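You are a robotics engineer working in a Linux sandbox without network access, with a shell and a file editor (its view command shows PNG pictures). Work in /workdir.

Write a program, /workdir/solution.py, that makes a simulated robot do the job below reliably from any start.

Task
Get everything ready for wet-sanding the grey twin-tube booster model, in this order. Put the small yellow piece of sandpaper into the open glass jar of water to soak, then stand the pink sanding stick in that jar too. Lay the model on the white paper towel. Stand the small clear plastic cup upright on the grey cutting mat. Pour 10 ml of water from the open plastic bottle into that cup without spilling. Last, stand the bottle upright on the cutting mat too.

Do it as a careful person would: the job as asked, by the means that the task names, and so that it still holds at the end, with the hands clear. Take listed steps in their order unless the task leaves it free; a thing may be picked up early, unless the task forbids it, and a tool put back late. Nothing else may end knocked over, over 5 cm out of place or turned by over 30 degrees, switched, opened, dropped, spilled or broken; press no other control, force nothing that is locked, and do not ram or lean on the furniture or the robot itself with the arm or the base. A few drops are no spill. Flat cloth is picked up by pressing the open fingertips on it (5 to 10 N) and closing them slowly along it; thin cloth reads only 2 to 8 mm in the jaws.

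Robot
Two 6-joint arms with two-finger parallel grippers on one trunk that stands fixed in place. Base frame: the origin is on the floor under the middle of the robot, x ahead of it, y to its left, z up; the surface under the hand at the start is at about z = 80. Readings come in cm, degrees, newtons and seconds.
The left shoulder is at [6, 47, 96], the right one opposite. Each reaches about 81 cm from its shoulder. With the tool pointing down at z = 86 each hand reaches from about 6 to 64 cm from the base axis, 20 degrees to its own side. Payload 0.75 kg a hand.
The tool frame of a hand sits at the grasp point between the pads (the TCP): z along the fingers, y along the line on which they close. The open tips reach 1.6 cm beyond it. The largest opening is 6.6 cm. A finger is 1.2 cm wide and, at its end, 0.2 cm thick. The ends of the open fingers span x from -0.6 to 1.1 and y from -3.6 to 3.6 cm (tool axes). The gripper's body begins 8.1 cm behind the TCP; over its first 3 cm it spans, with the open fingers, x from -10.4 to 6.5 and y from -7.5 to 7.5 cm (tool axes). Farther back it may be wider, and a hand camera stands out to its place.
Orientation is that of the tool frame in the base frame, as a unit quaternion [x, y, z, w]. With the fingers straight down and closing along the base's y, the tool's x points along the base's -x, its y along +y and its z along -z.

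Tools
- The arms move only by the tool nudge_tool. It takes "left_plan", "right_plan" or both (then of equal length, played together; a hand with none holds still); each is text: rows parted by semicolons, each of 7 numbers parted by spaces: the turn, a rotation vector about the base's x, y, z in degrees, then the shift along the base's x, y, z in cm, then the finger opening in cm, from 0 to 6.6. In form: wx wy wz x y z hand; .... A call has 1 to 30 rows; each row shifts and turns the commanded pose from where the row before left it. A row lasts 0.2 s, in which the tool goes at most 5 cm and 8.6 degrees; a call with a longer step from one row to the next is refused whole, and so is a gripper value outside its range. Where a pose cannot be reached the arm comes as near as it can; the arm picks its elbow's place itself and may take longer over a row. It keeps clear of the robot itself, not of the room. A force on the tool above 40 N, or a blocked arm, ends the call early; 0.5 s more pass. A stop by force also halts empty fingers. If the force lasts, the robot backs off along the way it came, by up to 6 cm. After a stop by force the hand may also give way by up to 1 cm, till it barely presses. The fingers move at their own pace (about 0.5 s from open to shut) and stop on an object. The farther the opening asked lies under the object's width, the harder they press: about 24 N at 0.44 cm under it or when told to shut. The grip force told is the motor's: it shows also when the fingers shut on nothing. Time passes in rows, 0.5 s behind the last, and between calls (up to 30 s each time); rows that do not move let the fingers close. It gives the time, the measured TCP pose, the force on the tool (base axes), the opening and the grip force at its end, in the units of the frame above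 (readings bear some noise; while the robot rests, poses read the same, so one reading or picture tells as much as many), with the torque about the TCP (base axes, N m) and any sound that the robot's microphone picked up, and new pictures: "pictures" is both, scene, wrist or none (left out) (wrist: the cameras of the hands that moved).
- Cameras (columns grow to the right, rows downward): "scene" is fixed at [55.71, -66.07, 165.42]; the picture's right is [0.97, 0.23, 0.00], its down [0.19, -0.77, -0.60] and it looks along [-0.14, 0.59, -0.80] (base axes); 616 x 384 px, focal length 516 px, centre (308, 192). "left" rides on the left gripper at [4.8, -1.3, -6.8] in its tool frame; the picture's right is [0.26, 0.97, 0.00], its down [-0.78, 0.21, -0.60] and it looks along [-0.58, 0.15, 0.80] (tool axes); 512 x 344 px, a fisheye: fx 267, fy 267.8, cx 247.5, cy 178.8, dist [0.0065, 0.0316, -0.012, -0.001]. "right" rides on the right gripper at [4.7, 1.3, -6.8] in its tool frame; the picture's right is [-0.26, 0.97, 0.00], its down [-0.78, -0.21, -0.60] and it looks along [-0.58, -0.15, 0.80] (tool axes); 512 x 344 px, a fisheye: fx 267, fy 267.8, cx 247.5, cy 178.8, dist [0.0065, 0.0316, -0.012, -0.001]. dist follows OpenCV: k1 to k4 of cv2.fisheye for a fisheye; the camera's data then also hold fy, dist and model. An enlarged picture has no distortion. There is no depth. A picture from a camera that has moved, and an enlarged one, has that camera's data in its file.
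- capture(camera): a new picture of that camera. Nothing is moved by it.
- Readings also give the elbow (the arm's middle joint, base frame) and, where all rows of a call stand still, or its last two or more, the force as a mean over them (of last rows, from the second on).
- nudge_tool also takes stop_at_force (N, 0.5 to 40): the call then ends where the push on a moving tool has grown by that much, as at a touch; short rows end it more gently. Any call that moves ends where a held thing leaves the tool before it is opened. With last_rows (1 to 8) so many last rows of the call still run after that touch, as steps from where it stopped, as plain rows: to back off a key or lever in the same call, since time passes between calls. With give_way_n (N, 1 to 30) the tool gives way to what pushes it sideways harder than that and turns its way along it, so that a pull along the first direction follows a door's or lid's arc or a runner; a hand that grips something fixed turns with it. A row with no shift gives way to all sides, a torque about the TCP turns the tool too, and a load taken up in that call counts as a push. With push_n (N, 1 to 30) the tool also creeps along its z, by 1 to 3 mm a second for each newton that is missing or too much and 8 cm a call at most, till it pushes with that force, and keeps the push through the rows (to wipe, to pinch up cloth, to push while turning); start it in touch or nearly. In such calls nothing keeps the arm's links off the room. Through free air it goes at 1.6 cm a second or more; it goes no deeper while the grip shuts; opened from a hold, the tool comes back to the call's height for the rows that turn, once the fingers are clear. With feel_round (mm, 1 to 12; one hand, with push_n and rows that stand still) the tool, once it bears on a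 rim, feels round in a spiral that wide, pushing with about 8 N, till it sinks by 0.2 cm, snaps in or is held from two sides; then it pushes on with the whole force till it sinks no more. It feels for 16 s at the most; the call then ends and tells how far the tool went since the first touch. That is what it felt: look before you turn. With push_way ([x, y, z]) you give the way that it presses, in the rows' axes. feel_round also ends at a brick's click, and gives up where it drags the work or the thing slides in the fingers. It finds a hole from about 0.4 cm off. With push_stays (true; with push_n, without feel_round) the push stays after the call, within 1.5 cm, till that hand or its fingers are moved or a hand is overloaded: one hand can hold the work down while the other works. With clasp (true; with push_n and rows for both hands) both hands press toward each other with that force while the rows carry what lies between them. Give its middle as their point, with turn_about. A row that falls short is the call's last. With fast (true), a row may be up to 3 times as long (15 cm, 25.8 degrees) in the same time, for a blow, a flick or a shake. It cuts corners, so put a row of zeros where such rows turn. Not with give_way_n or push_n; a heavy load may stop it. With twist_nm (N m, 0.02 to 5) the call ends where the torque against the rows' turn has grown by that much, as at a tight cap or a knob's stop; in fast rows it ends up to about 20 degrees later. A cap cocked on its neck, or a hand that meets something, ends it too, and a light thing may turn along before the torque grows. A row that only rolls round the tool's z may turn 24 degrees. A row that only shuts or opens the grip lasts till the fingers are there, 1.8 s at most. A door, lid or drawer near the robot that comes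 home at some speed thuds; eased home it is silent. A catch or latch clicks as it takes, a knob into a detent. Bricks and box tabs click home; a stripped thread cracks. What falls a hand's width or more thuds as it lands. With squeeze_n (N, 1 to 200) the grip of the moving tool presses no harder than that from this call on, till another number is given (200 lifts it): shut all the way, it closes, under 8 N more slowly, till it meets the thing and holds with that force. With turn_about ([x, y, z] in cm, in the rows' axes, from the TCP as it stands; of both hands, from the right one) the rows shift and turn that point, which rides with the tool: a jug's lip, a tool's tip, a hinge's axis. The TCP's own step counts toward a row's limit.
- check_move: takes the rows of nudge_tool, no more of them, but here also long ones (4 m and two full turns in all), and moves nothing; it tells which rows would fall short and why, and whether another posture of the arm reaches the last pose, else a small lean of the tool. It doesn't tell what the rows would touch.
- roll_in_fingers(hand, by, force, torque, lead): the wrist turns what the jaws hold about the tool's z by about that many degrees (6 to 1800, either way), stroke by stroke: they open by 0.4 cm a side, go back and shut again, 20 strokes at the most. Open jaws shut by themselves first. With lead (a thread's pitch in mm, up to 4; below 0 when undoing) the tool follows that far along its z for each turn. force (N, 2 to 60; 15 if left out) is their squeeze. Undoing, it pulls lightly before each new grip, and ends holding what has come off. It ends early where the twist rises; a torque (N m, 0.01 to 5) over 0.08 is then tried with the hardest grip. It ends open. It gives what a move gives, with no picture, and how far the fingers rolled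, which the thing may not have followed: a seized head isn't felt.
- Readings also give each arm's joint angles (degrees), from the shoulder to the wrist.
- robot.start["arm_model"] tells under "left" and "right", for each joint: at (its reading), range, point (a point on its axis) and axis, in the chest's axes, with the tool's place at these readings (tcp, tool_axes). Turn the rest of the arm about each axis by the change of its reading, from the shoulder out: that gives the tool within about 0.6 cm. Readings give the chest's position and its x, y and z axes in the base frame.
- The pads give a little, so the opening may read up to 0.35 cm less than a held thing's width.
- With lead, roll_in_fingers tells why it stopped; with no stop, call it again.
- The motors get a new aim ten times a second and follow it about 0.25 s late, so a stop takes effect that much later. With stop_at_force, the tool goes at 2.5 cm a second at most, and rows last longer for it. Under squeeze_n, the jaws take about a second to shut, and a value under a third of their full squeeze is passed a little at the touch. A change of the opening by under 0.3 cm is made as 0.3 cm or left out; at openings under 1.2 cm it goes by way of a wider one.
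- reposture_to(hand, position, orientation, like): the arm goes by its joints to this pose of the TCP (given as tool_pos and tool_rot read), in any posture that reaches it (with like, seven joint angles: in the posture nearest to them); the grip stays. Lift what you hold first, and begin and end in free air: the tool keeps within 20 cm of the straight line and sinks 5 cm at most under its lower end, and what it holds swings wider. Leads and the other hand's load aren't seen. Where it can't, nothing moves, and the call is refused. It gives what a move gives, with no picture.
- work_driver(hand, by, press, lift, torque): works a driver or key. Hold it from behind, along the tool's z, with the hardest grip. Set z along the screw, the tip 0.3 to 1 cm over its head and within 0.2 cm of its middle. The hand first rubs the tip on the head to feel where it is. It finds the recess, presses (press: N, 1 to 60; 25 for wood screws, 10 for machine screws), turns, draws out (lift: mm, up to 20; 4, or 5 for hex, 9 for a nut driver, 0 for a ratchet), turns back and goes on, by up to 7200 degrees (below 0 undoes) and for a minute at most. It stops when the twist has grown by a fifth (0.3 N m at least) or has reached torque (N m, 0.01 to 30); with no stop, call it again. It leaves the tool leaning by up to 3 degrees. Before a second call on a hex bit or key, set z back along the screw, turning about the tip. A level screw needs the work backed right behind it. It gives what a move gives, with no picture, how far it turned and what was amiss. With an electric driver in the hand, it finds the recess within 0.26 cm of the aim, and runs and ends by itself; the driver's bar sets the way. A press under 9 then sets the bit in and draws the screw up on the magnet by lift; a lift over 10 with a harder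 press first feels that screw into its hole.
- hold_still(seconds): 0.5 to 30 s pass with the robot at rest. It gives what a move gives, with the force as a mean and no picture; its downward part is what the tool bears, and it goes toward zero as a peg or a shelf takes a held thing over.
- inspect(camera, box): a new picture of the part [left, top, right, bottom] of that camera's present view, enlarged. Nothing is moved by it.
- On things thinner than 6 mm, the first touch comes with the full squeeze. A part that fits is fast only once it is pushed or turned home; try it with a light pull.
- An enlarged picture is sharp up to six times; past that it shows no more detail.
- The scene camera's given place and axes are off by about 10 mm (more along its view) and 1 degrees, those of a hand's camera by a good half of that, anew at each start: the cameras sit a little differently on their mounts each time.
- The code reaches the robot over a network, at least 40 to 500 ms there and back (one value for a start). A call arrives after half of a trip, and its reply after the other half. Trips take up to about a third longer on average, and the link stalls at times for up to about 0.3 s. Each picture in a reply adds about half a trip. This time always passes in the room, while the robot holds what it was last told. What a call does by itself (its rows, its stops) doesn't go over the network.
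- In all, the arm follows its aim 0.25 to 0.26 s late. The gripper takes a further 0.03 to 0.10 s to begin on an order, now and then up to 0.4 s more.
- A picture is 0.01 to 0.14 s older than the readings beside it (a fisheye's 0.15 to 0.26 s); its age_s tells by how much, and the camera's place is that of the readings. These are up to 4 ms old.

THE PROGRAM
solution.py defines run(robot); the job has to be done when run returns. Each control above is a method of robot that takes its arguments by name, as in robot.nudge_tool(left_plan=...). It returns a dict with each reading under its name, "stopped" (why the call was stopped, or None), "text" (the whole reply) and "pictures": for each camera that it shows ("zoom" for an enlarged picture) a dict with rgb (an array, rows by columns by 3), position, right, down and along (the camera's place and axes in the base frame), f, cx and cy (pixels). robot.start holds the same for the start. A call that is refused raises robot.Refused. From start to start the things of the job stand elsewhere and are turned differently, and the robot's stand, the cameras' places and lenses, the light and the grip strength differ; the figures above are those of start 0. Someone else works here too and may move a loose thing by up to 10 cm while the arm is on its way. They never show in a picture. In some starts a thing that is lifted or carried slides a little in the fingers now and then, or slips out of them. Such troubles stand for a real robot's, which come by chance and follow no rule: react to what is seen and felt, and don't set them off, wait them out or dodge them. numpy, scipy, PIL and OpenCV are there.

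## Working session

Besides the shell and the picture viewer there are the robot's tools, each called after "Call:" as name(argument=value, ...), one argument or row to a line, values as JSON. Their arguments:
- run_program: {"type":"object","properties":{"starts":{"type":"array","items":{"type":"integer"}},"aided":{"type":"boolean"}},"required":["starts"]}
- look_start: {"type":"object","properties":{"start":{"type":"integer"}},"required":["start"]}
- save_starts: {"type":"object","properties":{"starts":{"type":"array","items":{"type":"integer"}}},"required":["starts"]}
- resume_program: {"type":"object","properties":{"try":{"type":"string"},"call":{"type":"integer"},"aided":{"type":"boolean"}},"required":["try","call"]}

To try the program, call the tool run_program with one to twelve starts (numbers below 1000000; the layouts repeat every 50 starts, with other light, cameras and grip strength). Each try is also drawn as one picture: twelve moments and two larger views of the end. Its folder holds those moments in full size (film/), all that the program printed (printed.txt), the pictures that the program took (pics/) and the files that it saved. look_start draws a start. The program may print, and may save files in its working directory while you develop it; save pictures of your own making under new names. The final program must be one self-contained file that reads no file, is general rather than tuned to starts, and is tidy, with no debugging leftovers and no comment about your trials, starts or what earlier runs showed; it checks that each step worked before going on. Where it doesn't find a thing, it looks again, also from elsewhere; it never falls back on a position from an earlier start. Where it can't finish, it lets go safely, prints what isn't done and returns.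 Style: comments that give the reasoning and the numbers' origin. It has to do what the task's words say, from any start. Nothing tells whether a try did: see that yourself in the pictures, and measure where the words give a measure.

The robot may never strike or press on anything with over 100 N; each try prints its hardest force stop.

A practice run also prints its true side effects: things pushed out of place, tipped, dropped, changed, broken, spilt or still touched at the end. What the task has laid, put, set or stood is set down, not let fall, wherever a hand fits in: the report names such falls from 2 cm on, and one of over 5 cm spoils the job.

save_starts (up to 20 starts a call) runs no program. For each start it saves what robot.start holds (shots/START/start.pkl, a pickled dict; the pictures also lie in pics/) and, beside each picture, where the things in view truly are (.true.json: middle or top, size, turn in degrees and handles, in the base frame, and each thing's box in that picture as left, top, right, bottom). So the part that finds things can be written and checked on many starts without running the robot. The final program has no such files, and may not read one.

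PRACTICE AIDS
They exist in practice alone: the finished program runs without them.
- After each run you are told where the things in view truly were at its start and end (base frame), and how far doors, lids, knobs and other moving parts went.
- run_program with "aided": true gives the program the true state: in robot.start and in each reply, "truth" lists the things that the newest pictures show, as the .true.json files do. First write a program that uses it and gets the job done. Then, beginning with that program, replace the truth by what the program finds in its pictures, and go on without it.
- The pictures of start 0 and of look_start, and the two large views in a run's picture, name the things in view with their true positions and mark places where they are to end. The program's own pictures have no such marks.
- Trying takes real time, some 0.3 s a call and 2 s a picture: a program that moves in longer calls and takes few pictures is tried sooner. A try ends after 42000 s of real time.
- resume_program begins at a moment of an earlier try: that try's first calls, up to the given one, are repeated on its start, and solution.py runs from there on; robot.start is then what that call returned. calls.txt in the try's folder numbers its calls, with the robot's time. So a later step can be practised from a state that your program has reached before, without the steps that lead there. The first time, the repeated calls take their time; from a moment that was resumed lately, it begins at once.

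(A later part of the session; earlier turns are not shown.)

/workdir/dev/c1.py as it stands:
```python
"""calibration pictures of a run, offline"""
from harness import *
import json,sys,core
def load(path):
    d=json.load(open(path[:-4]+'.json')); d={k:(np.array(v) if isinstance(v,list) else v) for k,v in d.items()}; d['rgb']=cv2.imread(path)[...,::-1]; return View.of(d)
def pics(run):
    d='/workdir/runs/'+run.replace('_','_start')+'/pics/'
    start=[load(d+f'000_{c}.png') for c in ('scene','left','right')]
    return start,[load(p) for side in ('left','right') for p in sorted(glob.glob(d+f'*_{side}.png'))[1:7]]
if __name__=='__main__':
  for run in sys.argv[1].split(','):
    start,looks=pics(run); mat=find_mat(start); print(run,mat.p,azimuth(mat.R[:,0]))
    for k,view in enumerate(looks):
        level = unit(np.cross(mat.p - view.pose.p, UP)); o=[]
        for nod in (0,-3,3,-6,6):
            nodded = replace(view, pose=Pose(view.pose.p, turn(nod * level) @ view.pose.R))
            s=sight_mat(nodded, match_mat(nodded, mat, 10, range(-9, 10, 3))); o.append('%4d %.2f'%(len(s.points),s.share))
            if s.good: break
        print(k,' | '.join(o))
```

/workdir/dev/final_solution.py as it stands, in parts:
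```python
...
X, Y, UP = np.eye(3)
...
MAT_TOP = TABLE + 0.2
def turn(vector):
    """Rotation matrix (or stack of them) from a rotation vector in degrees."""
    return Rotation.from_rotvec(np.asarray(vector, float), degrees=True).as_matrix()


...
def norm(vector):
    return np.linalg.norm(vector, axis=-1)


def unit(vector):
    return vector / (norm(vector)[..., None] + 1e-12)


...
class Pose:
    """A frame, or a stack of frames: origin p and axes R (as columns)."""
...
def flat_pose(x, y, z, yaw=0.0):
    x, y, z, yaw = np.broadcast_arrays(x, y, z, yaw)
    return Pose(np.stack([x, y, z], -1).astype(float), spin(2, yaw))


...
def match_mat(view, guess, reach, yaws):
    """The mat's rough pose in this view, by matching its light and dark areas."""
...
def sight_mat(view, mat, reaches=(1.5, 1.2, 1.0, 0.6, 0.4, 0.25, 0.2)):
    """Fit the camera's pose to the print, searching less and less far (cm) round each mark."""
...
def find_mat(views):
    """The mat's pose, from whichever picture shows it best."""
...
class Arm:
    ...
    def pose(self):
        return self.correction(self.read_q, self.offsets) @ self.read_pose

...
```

```bash
cd /workdir/dev; export OMP_NUM_THREADS=1; cat > c2.py <<'EOF'
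from c1 import *
out=[]
for d in sorted(glob.glob('/workdir/runs/04[567]_start*')+glob.glob('/workdir/runs/03[25]_start*'))[int(sys.argv[1])::2]:
    run=d.split('/')[-1].replace('start','')
    try: start,looks=pics(run)
    except Exception as e: print(run,e); continue
    st=[]
    for view in start:
        s=sight_mat(view,match_mat(view, flat_pose(55, 0, MAT_TOP), 30, np.arange(-90, 90, 5))); st.append((len(s.points),round(s.share,2)))
    mat=find_mat(start); rows=[]
    for k,view in enumerate(looks):
        level = unit(np.cross(mat.p - view.pose.p, UP)); S=[]
        for nod in (0,-3,3,-6,6):
            nodded = replace(view, pose=Pose(view.pose.p, turn(nod * level) @ view.pose.R))
            S.append(sight_mat(nodded, match_mat(nodded, mat, 10, range(-9, 10, 3))))
        b=max(S,key=lambda s:s.share); wrong=[(s.share,len(s.points)) for s in S if norm(s.view.pose.p-b.view.pose.p)>0.5]
        rows.append((b.share,len(b.points),*max(wrong+[(0,0)])))
    r=np.array(rows); print(run,st,'right',r[:,0].round(2),'n min',int(r[:,1].min()),'wrong max %.2f n %d'%tuple(r[r[:,2].argmax(),2:]),flush=True)
EOF
(timeout 560 python3 c2.py 0 > a.txt & timeout 560 python3 c2.py 1 > b.txt; wait); cat a.txt b.txt | sort
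```

```text
032_69 [Errno 2] No such file or directory: '/workdir/runs/032_start69/pics/000_scene.json'
032_70 [Errno 2] No such file or directory: '/workdir/runs/032_start70/pics/000_scene.json'
032_71 [Errno 2] No such file or directory: '/workdir/runs/032_start71/pics/000_scene.json'
032_72 [Errno 2] No such file or directory: '/workdir/runs/032_start72/pics/000_scene.json'
032_73 [Errno 2] No such file or directory: '/workdir/runs/032_start73/pics/000_scene.json'
032_74 [Errno 2] No such file or directory: '/workdir/runs/032_start74/pics/000_scene.json'
032_75 [Errno 2] No such file or directory: '/workdir/runs/032_start75/pics/000_scene.json'
032_76 [Errno 2] No such file or directory: '/workdir/runs/032_start76/pics/000_scene.json'
032_78 [Errno 2] No such file or directory: '/workdir/runs/032_start78/pics/000_scene.json'
032_80 [Errno 2] No such file or directory: '/workdir/runs/032_start80/pics/000_scene.json'
032_81 [Errno 2] No such file or directory: '/workdir/runs/032_start81/pics/000_scene.json'
032_84 [Errno 2] No such file or directory: '/workdir/runs/032_start84/pics/000_scene.json'
035_101 [Errno 2] No such file or directory: '/workdir/runs/035_start101/pics/000_scene.json'
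035_102 [Errno 2] No such file or directory: '/workdir/runs/035_start102/pics/000_scene.json'
035_104 [Errno 2] No such file or directory: '/workdir/runs/035_start104/pics/000_scene.json'
035_105 [Errno 2] No such file or directory: '/workdir/runs/035_start105/pics/000_scene.json'
035_108 [Errno 2] No such file or directory: '/workdir/runs/035_start108/pics/000_scene.json'
035_113 [Errno 2] No such file or directory: '/workdir/runs/035_start113/pics/000_scene.json'
035_117 [Errno 2] No such file or directory: '/workdir/runs/035_start117/pics/000_scene.json'
035_119 [Errno 2] No such file or directory: '/workdir/runs/035_start119/pics/000_scene.json'
035_127 [Errno 2] No such file or directory: '/workdir/runs/035_start127/pics/000_scene.json'
035_129 [Errno 2] No such file or directory: '/workdir/runs/035_start129/pics/000_scene.json'
035_132 [Errno 2] No such file or directory: '/workdir/runs/035_start132/pics/000_scene.json'
035_133 [Errno 2] No such file or directory: '/workdir/runs/035_start133/pics/000_scene.json'
045_151 [(417, np.float64(0.87)), (168, np.float64(0.83)), (359, np.float64(0.9))] right [0.92 0.89 0.88 0.77 0.87 0.88 0.99 0.92 0.89 0.88 0.94 0.91] n min 224 wrong max 0.70 n 152
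045_155 [(523, np.float64(0.93)), (184, np.float64(0.86)), (380, np.float64(0.87))] right [0.88 0.9  0.89 0.82 0.91 0.89 1.   0.92 0.84 0.86 0.94 0.87] n min 236 wrong max 0.61 n 137
045_156 [(534, np.float64(0.93)), (163, np.float64(0.84)), (405, np.float64(0.89))] right [0.89 0.87 0.82 0.77 0.91 0.87 0.99 0.92 0.86 0.89 0.94 0.88] n min 247 wrong max 0.85 n 221
045_159 [(558, np.float64(0.93)), (170, np.float64(0.85)), (433, np.float64(0.91))] right [0.91 0.9  0.88 0.8  0.89 0.89 0.99 0.91 0.86 0.84 0.92 0.86] n min 242 wrong max 0.76 n 297
045_161 [(495, np.float64(0.93)), (39, np.float64(0.29)), (322, np.float64(0.91))] right [0.91 0.88 0.84 0.8  0.88 0.86 1.   0.93 0.9  0.9  0.94 0.9 ] n min 248 wrong max 0.70 n 192
045_163 [(551, np.float64(0.92)), (153, np.float64(0.86)), (386, np.float64(0.87))] right [0.87 0.86 0.86 0.78 0.89 0.88 0.97 0.91 0.89 0.88 0.93 0.9 ] n min 235 wrong max 0.62 n 150
045_164 [(571, np.float64(0.94)), (116, np.float64(0.66)), (381, np.float64(0.92))] right [0.92 0.9  0.89 0.83 0.88 0.89 0.98 0.93 0.88 0.89 0.94 0.88] n min 229 wrong max 0.77 n 295
045_172 [(470, np.float64(0.89)), (126, np.float64(0.45)), (313, np.float64(0.94))] right [0.89 0.87 0.82 0.75 0.89 0.86 0.97 0.93 0.85 0.88 0.93 0.92] n min 229 wrong max 0.53 n 138
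045_174 [(522, np.float64(0.93)), (194, np.float64(0.83)), (414, np.float64(0.88))] right [0.91 0.91 0.87 0.8  0.9  0.89 0.99 0.91 0.87 0.88 0.9  0.9 ] n min 252 wrong max 0.76 n 297
045_179 [(510, np.float64(0.93)), (215, np.float64(0.84)), (344, np.float64(0.92))] right [0.86 0.89 0.86 0.76 0.89 0.87 0.97 0.91 0.88 0.89 0.92 0.9 ] n min 173 wrong max 0.79 n 290
045_180 [(518, np.float64(0.92)), (89, np.float64(0.35)), (350, np.float64(0.87))] right [0.87 0.89 0.87 0.42 0.89 0.92 0.98 0.9  0.88 0.91 0.93 0.91] n min 99 wrong max 0.65 n 208
045_181 [(517, np.float64(0.94)), (148, np.float64(0.82)), (361, np.float64(0.89))] right [0.83 0.88 0.86 0.77 0.89 0.87 0.97 0.93 0.89 0.88 0.92 0.9 ] n min 194 wrong max 0.58 n 124
046_102 [(516, np.float64(0.91)), (182, np.float64(0.81)), (421, np.float64(0.92))] right [0.88 0.82 0.88 0.77 0.89 0.84 0.99 0.91 0.88 0.88 0.93 0.88] n min 229 wrong max 0.60 n 152
046_163 [(551, np.float64(0.92)), (153, np.float64(0.86)), (386, np.float64(0.87))] right [0.89 0.88 0.88 0.79 0.88 0.89 0.95 0.91 0.88 0.86 0.92 0.9 ] n min 240 wrong max 0.62 n 149
046_179 [(510, np.float64(0.93)), (215, np.float64(0.84)), (344, np.float64(0.92))] right [0.83 0.88 0.87 0.76 0.87 0.85 0.95 0.91 0.88 0.9  0.92 0.91] n min 172 wrong max 0.77 n 284
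046_208 [(521, np.float64(0.92)), (205, np.float64(0.84)), (266, np.float64(0.75))] right [0.84 0.9  0.87 0.8  0.91 0.89 0.99 0.93 0.87 0.92 0.92 0.91] n min 207 wrong max 0.64 n 143
046_210 [(509, np.float64(0.91)), (161, np.float64(0.66)), (418, np.float64(0.91))] right [0.85 0.89 0.85 0.8  0.93 0.89 1.   0.94 0.88 0.86 0.95 0.88] n min 229 wrong max 0.63 n 167
046_212 [(518, np.float64(0.92)), (147, np.float64(0.59)), (355, np.float64(0.9))] right [0.89 0.88 0.86 0.79 0.89 0.87 0.98 0.89 0.86 0.87 0.92 0.88] n min 244 wrong max 0.72 n 173
046_214 [(532, np.float64(0.92)), (125, np.float64(0.62)), (347, np.float64(0.89))] right [0.91 0.9  0.87 0.82 0.9  0.88 1.   0.92 0.86 0.87 0.94 0.88] n min 257 wrong max 0.76 n 300
046_222 [(512, np.float64(0.93)), (93, np.float64(0.43)), (329, np.float64(0.93))] right [0.88 0.86 0.88 0.74 0.86 0.86 0.98 0.93 0.87 0.89 0.94 0.91] n min 214 wrong max 0.63 n 197
046_226 [(527, np.float64(0.93)), (159, np.float64(0.82)), (411, np.float64(0.88))] right [0.91 0.87 0.86 0.76 0.9  0.88 0.97 0.9  0.86 0.87 0.92 0.91] n min 238 wrong max 0.65 n 215
046_228 [(477, np.float64(0.91)), (141, np.float64(0.62)), (298, np.float64(0.79))] right [0.86 0.9  0.85 0.79 0.91 0.88 0.84 0.85 0.81 0.78 0.93 0.91] n min 242 wrong max 0.76 n 306
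046_231 [(535, np.float64(0.93)), (101, np.float64(0.51)), (305, np.float64(0.91))] right [0.89 0.86 0.86 0.78 0.86 0.86 0.98 0.93 0.87 0.89 0.93 0.91] n min 246 wrong max 0.68 n 265
046_234 [(551, np.float64(0.93)), (193, np.float64(0.83)), (310, np.float64(0.95))] right [0.86 0.88 0.87 0.74 0.87 0.89 0.98 0.92 0.9  0.92 0.94 0.94] n min 157 wrong max 0.78 n 294
047_210 [(509, np.float64(0.91)), (161, np.float64(0.66)), (418, np.float64(0.91))] right [0.88 0.91 0.88 0.79 0.91 0.88 1.   0.94 0.89 0.88 0.94 0.87] n min 232 wrong max 0.64 n 166
047_250 [(517, np.float64(0.9)), (137, np.float64(0.81)), (402, np.float64(0.88))] right [0.91 0.87 0.86 0.82 0.89 0.89 1.   0.91 0.88 0.85 0.93 0.88] n min 252 wrong max 0.62 n 155
047_253 [(542, np.float64(0.93)), (240, np.float64(0.85)), (258, np.float64(0.76))] right [0.9  0.9  0.86 0.79 0.91 0.89 0.99 0.91 0.9  0.9  0.92 0.9 ] n min 255 wrong max 0.60 n 155
047_257 [(547, np.float64(0.92)), (100, np.float64(0.38)), (297, np.float64(0.89))] right [0.93 0.88 0.86 0.78 0.9  0.86 0.98 0.93 0.89 0.89 0.94 0.9 ] n min 248 wrong max 0.58 n 156
047_265 [(428, np.float64(0.89)), (227, np.float64(0.87)), (329, np.float64(0.95))] right [0.87 0.9  0.88 0.82 0.89 0.88 0.99 0.92 0.88 0.9  0.94 0.89] n min 234 wrong max 0.65 n 187
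047_266 [(534, np.float64(0.91)), (58, np.float64(0.37)), (356, np.float64(0.87))] right [0.89 0.9  0.87 0.81 0.87 0.86 1.   0.91 0.89 0.88 0.93 0.9 ] n min 226 wrong max 0.73 n 297
047_268 [(500, np.float64(0.93)), (212, np.float64(0.8)), (373, np.float64(0.89))] right [0.89 0.91 0.87 0.81 0.89 0.89 1.   0.93 0.89 0.86 0.95 0.89] n min 246 wrong max 0.66 n 159
047_270 [(531, np.float64(0.95)), (137, np.float64(0.6)), (372, np.float64(0.9))] right [0.89 0.92 0.88 0.83 0.91 0.88 0.99 0.91 0.9  0.9  0.92 0.88] n min 263 wrong max 0.69 n 189
047_273 [(518, np.float64(0.92)), (94, np.float64(0.57)), (393, np.float64(0.89))] right [0.75 0.91 0.81 0.78 0.78 0.78 0.95 0.92 0.9  0.82 0.93 0.89] n min 224 wrong max 0.56 n 71
047_275 [(523, np.float64(0.92)), (191, np.float64(0.84)), (316, np.float64(0.9))] right [0.89 0.9  0.86 0.81 0.91 0.89 0.99 0.9  0.9  0.91 0.92 0.91] n min 243 wrong max 0.51 n 101
047_277 [(497, np.float64(0.94)), (202, np.float64(0.84)), (318, np.float64(0.87))] right [0.9  0.92 0.89 0.82 0.88 0.89 0.99 0.92 0.91 0.9  0.93 0.93] n min 252 wrong max 0.66 n 165
047_283 [(552, np.float64(0.92)), (221, np.float64(0.87)), (380, np.float64(0.88))] right [0.88 0.91 0.88 0.83 0.9  0.88 1.   0.92 0.88 0.88 0.93 0.89] n min 245 wrong max 0.73 n 269
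```

```bash
cd /workdir; grep -n -E "#|>>" runs/047_start257/log.txt | sed -n '/step name=bottle/,$p' | sed -e 's/thing=\[[^]]*\]//' | cut -c1-150 | awk 'NR<45 || /dip|>>|width|gauge/ || NR>112' | head -150; ls runs/047_start257/film
```

```text
319:    # step name=bottle mat=[ 66.89 -20.45  80.14]
321:    # track name=bottle  stayed=[42.43  3.57 80.  ]/0.00 moved=[48.43 -8.52 80.  ]/0.10
322:    # track name=jar  stayed=[ 34.56 -14.06  80.  ]/0.22 moved=[ 34.53 -14.04  80.  ]/0.21
323:    # track name=cup  stayed=[55.21 -7.41 80.2 ]/0.70 moved=[55.21 -7.41 80.2 ]/0.70
327:    # track name=jar  stayed=[ 34.99 -14.64  80.  ]/0.18 moved=[ 32.42 -11.42  80.  ]/0.21
328:    # track name=bottle  stayed=[42.43  3.57 80.  ]/0.80 moved=[42.43  3.57 80.  ]/0.80
329:    # own name=bottle  stayed=[42.43  3.57 80.  ]/0.00
334:    # track name=jar  stayed=[ 34.56 -14.21  80.  ]/0.14 moved=[37.93 -9.09 80.  ]/0.14
335:    # track name=bottle  stayed=[42.43  3.57 80.  ]/0.80 moved=[42.43  3.57 80.  ]/0.80
337:    # own name=bottle  stayed=[42.21  3.5  80.  ]/0.68
342:    # track name=jar  stayed=[ 34.54 -14.12  80.  ]/0.19 moved=[ 32.42 -11.42  80.  ]/0.21
343:    # track name=bottle  stayed=[42.4   3.58 80.  ]/0.80 moved=[42.4   3.58 80.  ]/0.80
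345:    # own name=bottle  stayed=[42.29  3.5  80.  ]/0.74
348:    # at name=bottle miss=[-0.01 -0.01 -0.12] 
350:    # width name=bottle width=5.38 side=right
353:    # width name=bottle width=5.32 side=right
354:    # held name=bottle  tool=[42.77  3.71 92.76]
357:    # gauge name=bottle  best=[-2.67 -2.84] near=[-0.   -2.88] stayed=[42.34  3.52 84.48]/0.14 moved=[42.45  3.6  81.81]/0.98
358:  >> the bottle has moved in the fingers
359:  >> trying again, as the bottle has slid too far down in the fingers
363:    # width name=bottle width=5.32 side=right
364:    # held name=bottle  tool=[43.14  3.98 95.01]
367:    # gauge name=bottle  best=[0. 0.] near=[0. 0.] stayed=[42.35  3.57 84.09]/0.98 moved=[42.35  3.57 84.09]/0.98
369:    # track name=jar  stayed=[ 34.48 -14.06  80.  ]/0.15 moved=[ 32.35 -11.42  80.  ]/0.22
372:    # down name=bottle miss=[ 0.13 -0.01  0.1 ]
377:    # track name=jar  stayed=[ 35.07 -14.64  80.  ]/0.20 moved=[ 32.42 -11.42  80.  ]/0.22
378:    # track name=bottle  stayed=[42.91  3.84 80.  ]/0.78 moved=[42.95  3.81 80.  ]/0.78
383:    # track name=bottle  stayed=[42.91  3.76 80.  ]/1.06 moved=[42.91  3.76 80.  ]/1.06
386:    # track name=bottle  stayed=[42.91  3.76 80.  ]/0.00 moved=[48.91 -8.31 80.  ]/0.11
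387:    # track name=jar  stayed=[ 34.63 -14.57  80.  ]/0.17 moved=[ 32.42 -11.44  80.  ]/0.20
388:    # track name=cup  stayed=[55.21 -7.41 80.2 ]/0.70 moved=[55.21 -7.41 80.2 ]/0.70
392:    # track name=jar  stayed=[ 34.48 -13.99  80.  ]/0.21 moved=[ 32.42 -11.44  80.  ]/0.22
393:    # track name=bottle  stayed=[42.91  3.84 80.  ]/0.78 moved=[42.91  3.84 80.  ]/0.78
394:    # own name=bottle  stayed=[42.91  3.84 80.  ]/0.00
399:    # track name=jar  stayed=[ 34.99 -14.64  80.  ]/0.21 moved=[ 32.35 -11.37  80.  ]/0.24
400:    # track name=bottle  stayed=[42.91  3.84 80.  ]/0.78 moved=[42.91  3.84 80.  ]/0.78
402:    # own name=bottle  stayed=[42.68  3.72 80.  ]/0.69
407:    # track name=jar  stayed=[ 34.56 -14.13  80.  ]/0.17 moved=[ 32.42 -11.37  80.  ]/0.24
408:    # track name=bottle  stayed=[42.96  3.81 80.  ]/0.79 moved=[42.96  3.81 80.  ]/0.79
410:    # own name=bottle  stayed=[42.81  3.78 80.  ]/0.74
414:    # at name=bottle miss=[-0.01  0.   -0.08] 
416:    # width name=bottle width=5.32 side=right
419:    # width name=bottle width=5.32 side=right
420:    # held name=bottle  tool=[43.24  3.72 92.1 ]
423:    # gauge name=bottle  best=[0.   0.36] near=[0.   0.36] stayed=[42.74  3.45 83.76]/1.06 moved=[42.74  3.45 83.76]/1.06
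428:    # width name=bottle width=5.32 side=right
433:    # gauge name=bottle  best=[ 0.07 -0.39] near=[ 0.07 -0.36] stayed=[ 53.5  -15.85  83.81]/1.38 moved=[ 53.5  -15.85  83.81]/1.38
449:    # dip peak=50.00 gain=0.44 poured=0.44
456:    # dip peak=52.20 gain=-0.23 poured=-0.23
463:    # dip peak=54.40 gain=-0.15 poured=-0.26
470:    # dip peak=56.60 gain=0.10 poured=-0.05
477:    # dip peak=58.80 gain=0.03 poured=0.01
484:    # dip peak=61.00 gain=-0.05 poured=-0.05
491:    # dip peak=63.14 gain=-0.05 poured=-0.06
498:    # dip peak=65.15 gain=0.04 poured=-0.00
504:    # dip peak=67.04 gain=-0.05 poured=-0.05
511:    # dip peak=68.82 gain=0.03 poured=-0.01
517:    # dip peak=70.49 gain=-0.03 poured=-0.03
524:    # dip peak=72.06 gain=-0.11 poured=-0.11
530:    # dip peak=73.54 gain=0.05 poured=-0.07
537:    # dip peak=74.93 gain=-0.09 poured=-0.15
543:    # dip peak=76.23 gain=0.05 poured=-0.04
550:    # dip peak=77.50 gain=-0.06 poured=-0.06
556:    # dip peak=78.74 gain=0.03 poured=-0.03
563:    # dip peak=79.94 gain=-0.07 poured=-0.07
569:    # dip peak=81.12 gain=0.05 poured=-0.01
576:    # dip peak=82.27 gain=0.05 poured=0.05
578:    # ring  moved=[ 52.22 -24.    84.97]/0.73 best=[-0. -0.] miss=0.04 tilt=79.25
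581:    # level  level=1.29 content=9.89 clear=0.90 tilt=78.77
582:    # dip peak=83.38 gain=-0.02 poured=0.03
585:    # ring  moved=[ 52.17 -24.15  84.94]/0.74 best=[-0. -0.] miss=0.11 tilt=80.80
588:    # level  level=1.29 content=9.91 clear=0.90 tilt=80.98
589:    # dip peak=84.48 gain=0.01 poured=0.02
591:    # ring  moved=[ 52.22 -24.1   85.02]/0.74 best=[-0.   -0.09] miss=0.01 tilt=81.29
594:    # level  level=1.16 content=8.78 clear=0.55 tilt=80.98
595:    # dip peak=85.54 gain=-1.12 poured=-1.11
598:    # ring  moved=[ 52.15 -24.02  85.23]/0.71 best=[-0.    0.09] miss=0.08 tilt=82.87
601:    # level  level=1.20 content=9.07 clear=0.58 tilt=83.08
602:    # dip peak=86.58 gain=0.29 poured=-0.82
604:    # ring  moved=[ 52.09 -23.91  85.25]/0.73 best=[-0. -0.] miss=0.20 tilt=83.15
607:    # level  level=1.41 content=10.97 clear=0.74 tilt=83.08
608:    # dip peak=87.59 gain=1.90 poured=1.08
610:    # ring  moved=[ 51.5  -24.19  85.28]/0.70 best=[-0.62 -0.31] miss=0.67 tilt=83.45
613:    # ring  moved=[ 52.13 -24.03  85.41]/0.70 best=[-0. -0.] miss=0.13 tilt=83.36
616:    # level  level=1.32 content=10.19 clear=0.81 tilt=83.21
617:    # dip peak=87.71 gain=-0.78 poured=0.30
620:    # ring  moved=[ 52.21 -24.09  85.94]/0.69 best=[-0. -0.] miss=0.04 tilt=85.18
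623:    # level  level=1.34 content=10.33 clear=0.83 tilt=85.21
624:    # dip peak=88.71 gain=0.13 poured=0.42
626:    # ring  moved=[ 52.14 -24.06  85.85]/0.70 best=[-0. -0.] miss=0.06 tilt=85.49
629:    # level  level=1.50 content=11.76 clear=0.78 tilt=85.21
630:    # dip peak=89.71 gain=1.43 poured=1.56
632:    # ring  moved=[ 52.15 -23.92  85.83]/0.69 best=[-0.    0.09] miss=0.19 tilt=85.20
635:    # level  level=1.61 content=12.86 clear=0.71 tilt=85.21
636:    # dip peak=89.95 gain=1.11 poured=2.67
638:    # ring  moved=[ 52.21 -23.97  85.88]/0.71 best=[-0.   -0.09] miss=0.17 tilt=85.72
641:    # level  level=1.86 content=15.31 clear=0.80 tilt=85.21
642:    # dip peak=90.28 gain=2.45 poured=5.12
644:    # ring  moved=[ 52.06 -23.85  85.79]/0.69 best=[-0.09  0.09] miss=0.26 tilt=85.20
647:    # level  level=2.03 content=16.98 clear=0.82 tilt=85.21
648:    # dip peak=90.26 gain=1.67 poured=6.79
650:    # ring  moved=[ 52.11 -23.91  85.81]/0.69 best=[-0.   -0.09] miss=0.24 tilt=85.67
653:    # level  level=2.21 content=18.94 clear=0.82 tilt=85.21
656:    # level  level=2.18 content=18.65 clear=0.82 tilt=85.21
657:    # dip peak=90.38 gain=1.66 poured=8.45
659:    # ring  moved=[ 52.11 -23.82  85.75]/0.70 best=[-0.    0.09] miss=0.31 tilt=85.53
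662:    # level  level=2.31 content=19.97 clear=0.79 tilt=85.21
665:    # level  level=2.38 content=20.76 clear=0.86 tilt=85.21
666:    # dip peak=90.22 gain=2.12 poured=10.57
669:  >> poured 10.6 ml
674:    # width name=bottle width=5.24 side=right
675:    # held name=bottle  tool=[ 58.99 -15.39  92.4 ]
678:    # gauge name=bottle  best=[-0.01 -3.19] near=[-0.29  0.36] stayed=[ 58.5  -15.31  83.83]/0.08 moved=[ 58.5  -15.31  84.11]/1.07
679:  >> the bottle has moved in the fingers
681:    # track name=jar  stayed=[ 35.   -14.65  80.  ]/0.47 moved=[ 35.05 -14.63  80.  ]/0.48
684:    # down name=bottle miss=[0.07 0.04 0.11]
689:    # track name=jar  stayed=[ 35.   -14.58  80.  ]/0.40 moved=[ 35.05 -14.63  80.  ]/0.41
690:    # track name=bottle  stayed=[ 58.71 -15.29  80.2 ]/0.88 moved=[ 58.64 -15.17  80.2 ]/0.60
691:  >> done: 10 ml into the cup, bottle onto the mat
693:    # track name=bottle  stayed=[ 58.71 -15.29  80.2 ]/0.00 moved=[ 57.86 -25.85  80.2 ]/0.03
694:    # track name=jar  stayed=[ 35.   -14.65  80.  ]/0.00 moved=[ 39.84 -20.83  80.  ]/0.12
695:    # track name=model 93 stayed=[ 40.7  -42.03  80.  ]93/0.61 moved=[ 40.66 -42.01  80.  ]93/0.61
697:    # track name=bottle  stayed=[ 58.71 -15.29  80.2 ]/0.00 moved=[ 57.85 -25.92  80.2 ]/0.03
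698:    # track name=jar  stayed=[ 35.   -14.65  80.  ]/0.00 moved=[ 39.81 -19.87  80.  ]/0.06
699:    # track name=paper towel 93 stayed=[ 40.55 -42.34  80.  ]93/0.90 moved=[ 40.52 -42.31  80.  ]93/0.90
701:    # track name=bottle  stayed=[ 58.71 -15.29  80.2 ]/0.89 moved=[ 58.71 -15.31  80.2 ]/0.60
702:    # track name=jar  stayed=[ 35.   -14.65  80.  ]/0.43 moved=[ 35.05 -14.63  80.  ]/0.43
703:    # track name=cup  stayed=[55.21 -7.4  80.2 ]/0.24 moved=[ 54.63 -19.11  80.2 ]/0.12
709:    # track name=cup  stayed=[55.21 -7.33 80.2 ]/0.84 moved=[55.21 -7.33 80.2 ]/0.80
713:    # track name=jar  stayed=[ 35.   -14.65  80.  ]/0.42 moved=[ 35.05 -14.63  80.  ]/0.42
714:    # track name=bottle  stayed=[ 58.71 -15.29  80.2 ]/0.89 moved=[ 58.71 -15.32  80.2 ]/0.59
00_0s.png
01_29s.png
02_64s.png
03_88s.png
04_129s.png
05_168s.png
06_242s.png
07_306s.png
08_380s.png
09_473s.png
10_652s.png
11_732s.png
```

View /workdir/runs/047_start257/film.png

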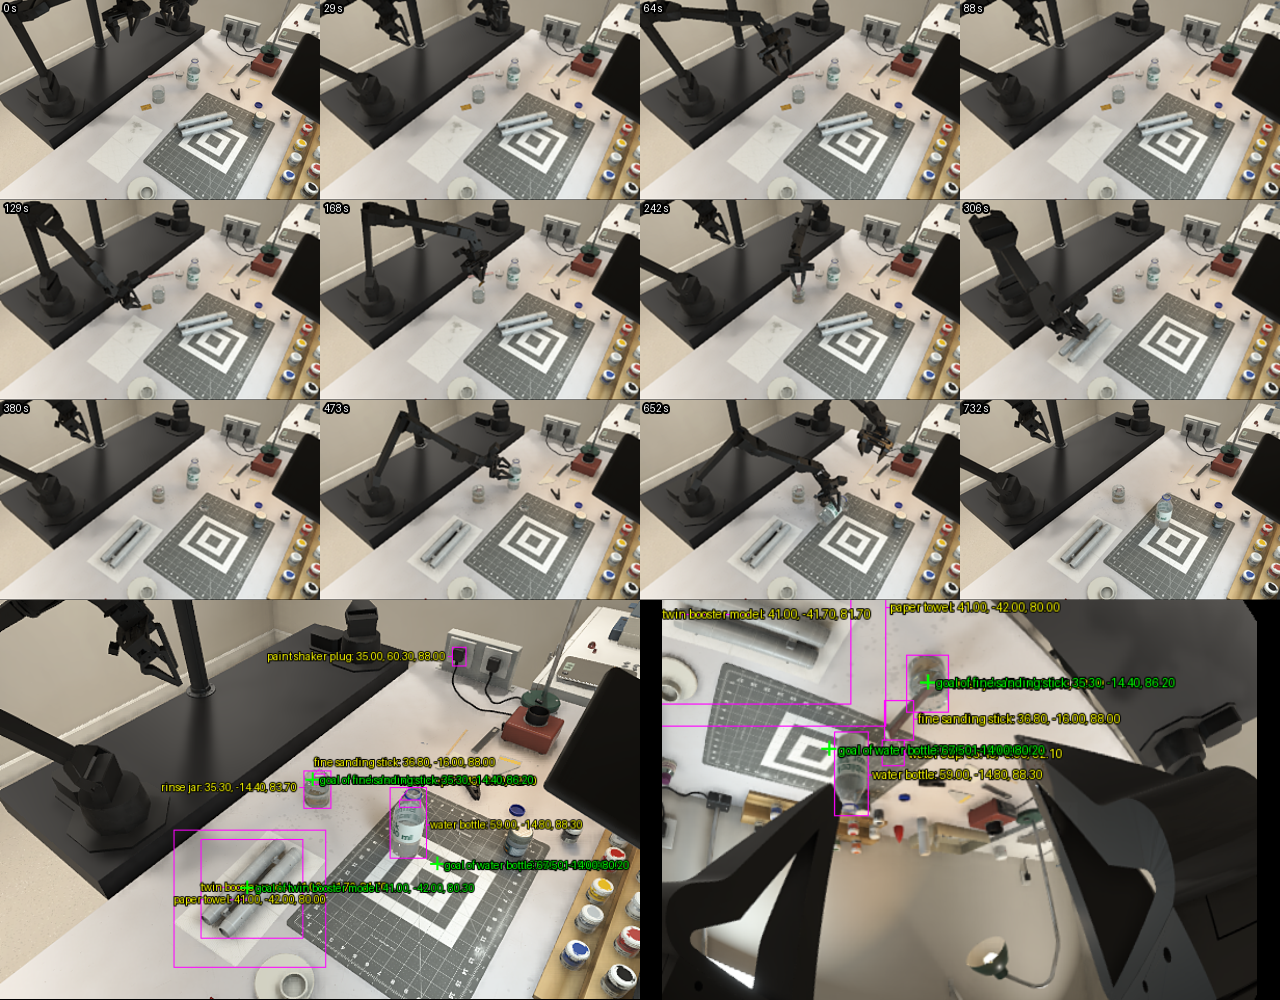

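Call:
save_starts(
  starts=[273,257,228,156,180,172,222,234],
)

```text
shots/273: start.pkl, pics/000_scene.true.json, pics/000_right.true.json, pics/000_left.true.json
shots/257: start.pkl, pics/000_scene.true.json, pics/000_right.true.json, pics/000_left.true.json
shots/228: start.pkl, pics/000_scene.true.json, pics/000_right.true.json, pics/000_left.true.json
shots/156: start.pkl, pics/000_scene.true.json, pics/000_right.true.json, pics/000_left.true.json
shots/180: start.pkl, pics/000_scene.true.json, pics/000_right.true.json, pics/000_left.true.json
shots/172: start.pkl, pics/000_scene.true.json, pics/000_right.true.json, pics/000_left.true.json
shots/222: start.pkl, pics/000_scene.true.json, pics/000_right.true.json, pics/000_left.true.json
shots/234: start.pkl, pics/000_scene.true.json, pics/000_right.true.json, pics/000_left.true.json
```

```bash
cd /workdir/dev; export OMP_NUM_THREADS=1; sed -n 583,680p ../runs/047_start257/log.txt | grep -v "^ *#" | cut -c1-150 | head -60; python3 nv.py 047_257 "tag=='level' and n['tilt']>80" 4 380 no
```

```text
347 610.5 real 10076 +22.1 nudge_tool  right rows 1 pos [54.1, -15.49, 85.86] F [-12.3, -16.5, 1.8] w 5.32  
348 610.5 real 10086 +9.3 inspect left   
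349 613.8 real 10157 +71.2 nudge_tool  right rows 10 pos [54.1, -15.33, 85.87] F [-11.4, -15.9, 2.6] w 5.32  
350 613.8 real 10163 +6.1 inspect left   
351 613.8 real 10172 +8.8 inspect left   
352 617.7 real 10244 +71.6 nudge_tool  right rows 10 pos [54.13, -15.32, 85.87] F [-10.7, -14.1, 3.5] w 5.32  
353 617.7 real 10254 +10.1 inspect left   
354 619.2 real 10287 +33.8 nudge_tool  right rows 1 pos [54.06, -15.32, 85.84] F [-13.4, -17.3, 2.5] w 5.32  
355 619.2 real 10298 +10.3 inspect left   
356 622.5 real 10385 +87.2 nudge_tool  right rows 10 pos [54.02, -15.21, 85.82] F [-5.3, -5.4, 2.2] w 5.32  
357 622.5 real 10395 +10.5 inspect left   
358 622.5 real 10411 +15.3 inspect left   
359 626.4 real 10500 +89.6 nudge_tool  right rows 10 pos [54.03, -15.17, 85.81] F [-5.6, -7.0, 1.4] w 5.24  
360 626.4 real 10512 +11.5 inspect left   
361 626.4 real 10529 +17.3 inspect left   
362 628.5 real 10569 +39.7 nudge_tool  right rows 1 pos [54.63, -15.0, 85.96] F [-12.6, -13.1, 3.3] w 5.24  
363 628.5 real 10580 +10.7 inspect left   
364 631.9 real 10673 +92.9 nudge_tool  right rows 10 pos [54.78, -14.9, 85.87] F [-10.7, -12.6, 1.6] w 5.24  
365 631.9 real 10685 +11.9 inspect left   
366 633.5 real 10722 +37.4 nudge_tool  right rows 1 pos [54.73, -15.05, 86.21] F [-13.6, -17.8, 2.2] w 5.24  
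367 633.5 real 10734 +11.8 inspect left   
368 636.9 real 10826 +92.5 nudge_tool  right rows 10 pos [54.68, -15.03, 86.07] F [-12.7, -16.2, 3.2] w 5.24  
369 636.9 real 10839 +12.3 inspect left   
370 636.9 real 10856 +17.8 inspect left   
371 640.7 real 10929 +72.3 nudge_tool  right rows 10 pos [54.72, -14.99, 86.1] F [-6.9, -8.0, 1.1] w 5.24  
372 640.7 real 10936 +7.5 inspect left   
373 640.7 real 10947 +10.5 inspect left   
374 644.5 real 11003 +56.2 nudge_tool  right rows 10 pos [54.72, -14.92, 86.07] F [-5.4, -8.4, 1.8] w 5.24  
375 644.5 real 11010 +7.0 inspect left   
376 644.5 real 11022 +12.5 inspect left   
377 648.5 real 11078 +55.9 nudge_tool  right rows 10 pos [54.72, -14.92, 86.06] F [-4.3, -5.7, 2.7] w 5.24  
378 648.5 real 11086 +7.2 inspect left   
379 648.5 real 11097 +11.6 inspect left   
380 652.3 real 11155 +57.5 nudge_tool  right rows 10 pos [54.72, -14.87, 86.0] F [-4.7, -5.0, 1.5] w 5.24  
381 652.3 real 11164 +9.2 inspect left   
382 652.3 real 11176 +12.1 inspect left   
383 656.3 real 11239 +63.5 nudge_tool  right rows 10 pos [54.73, -14.87, 85.96] F [-2.1, -2.2, 1.5] w 5.24  
384 656.3 real 11247 +7.1 inspect left   
385 660.6 real 11318 +71.8 hold_still    
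386 660.6 real 11326 +7.4 inspect left   
387 660.6 real 11338 +11.8 inspect left   
388 664.5 real 11393 +55.8 nudge_tool  right rows 10 pos [54.69, -14.94, 85.9] F [1.1, 1.3, 0.8] w 5.24  
389 664.5 real 11401 +7.4 inspect left   
390 668.8 real 11476 +75.0 hold_still    
391 668.8 real 11484 +8.1 inspect left   
392 674.2 real 11546 +62.0 nudge_tool  right rows 20 pos [54.91, -13.8, 91.67] F [13.0, 14.1, -8.5] w 5.24  
393 679.0 real 11576 +29.9 nudge_tool  right rows 20 pos [54.81, -14.87, 93.1] F [13.6, 12.0, -9.2] w 5.24  
  >> poured 10.6 ml
394 683.3 real 11604 +28.5 nudge_tool  left rows 17 pos [35.64, 12.92, 117.8] F [13.6, -9.4, 5.8] w 6.60  
395 687.5 real 11633 +28.3 nudge_tool  left rows 17 pos [18.09, 33.49, 115.74] F [7.2, -3.3, 7.3] w 6.60  
396 692.0 real 11662 +29.5 nudge_tool  right rows 17 pos [58.84, -14.84, 92.29] F [-12.6, -14.6, 2.5] w 5.24  
397 693.0 real 11669 +6.8 nudge_tool  right rows 1 pos [58.86, -14.82, 92.31] F [-12.6, -13.6, 2.0] w 5.24  
398 693.0 real 11672 +2.9 inspect scene   
399 693.0 real 11676 +4.2 inspect right   
  >> the bottle has moved in the fingers
400 693.0 real 11681 +4.5 inspect scene   
14
```

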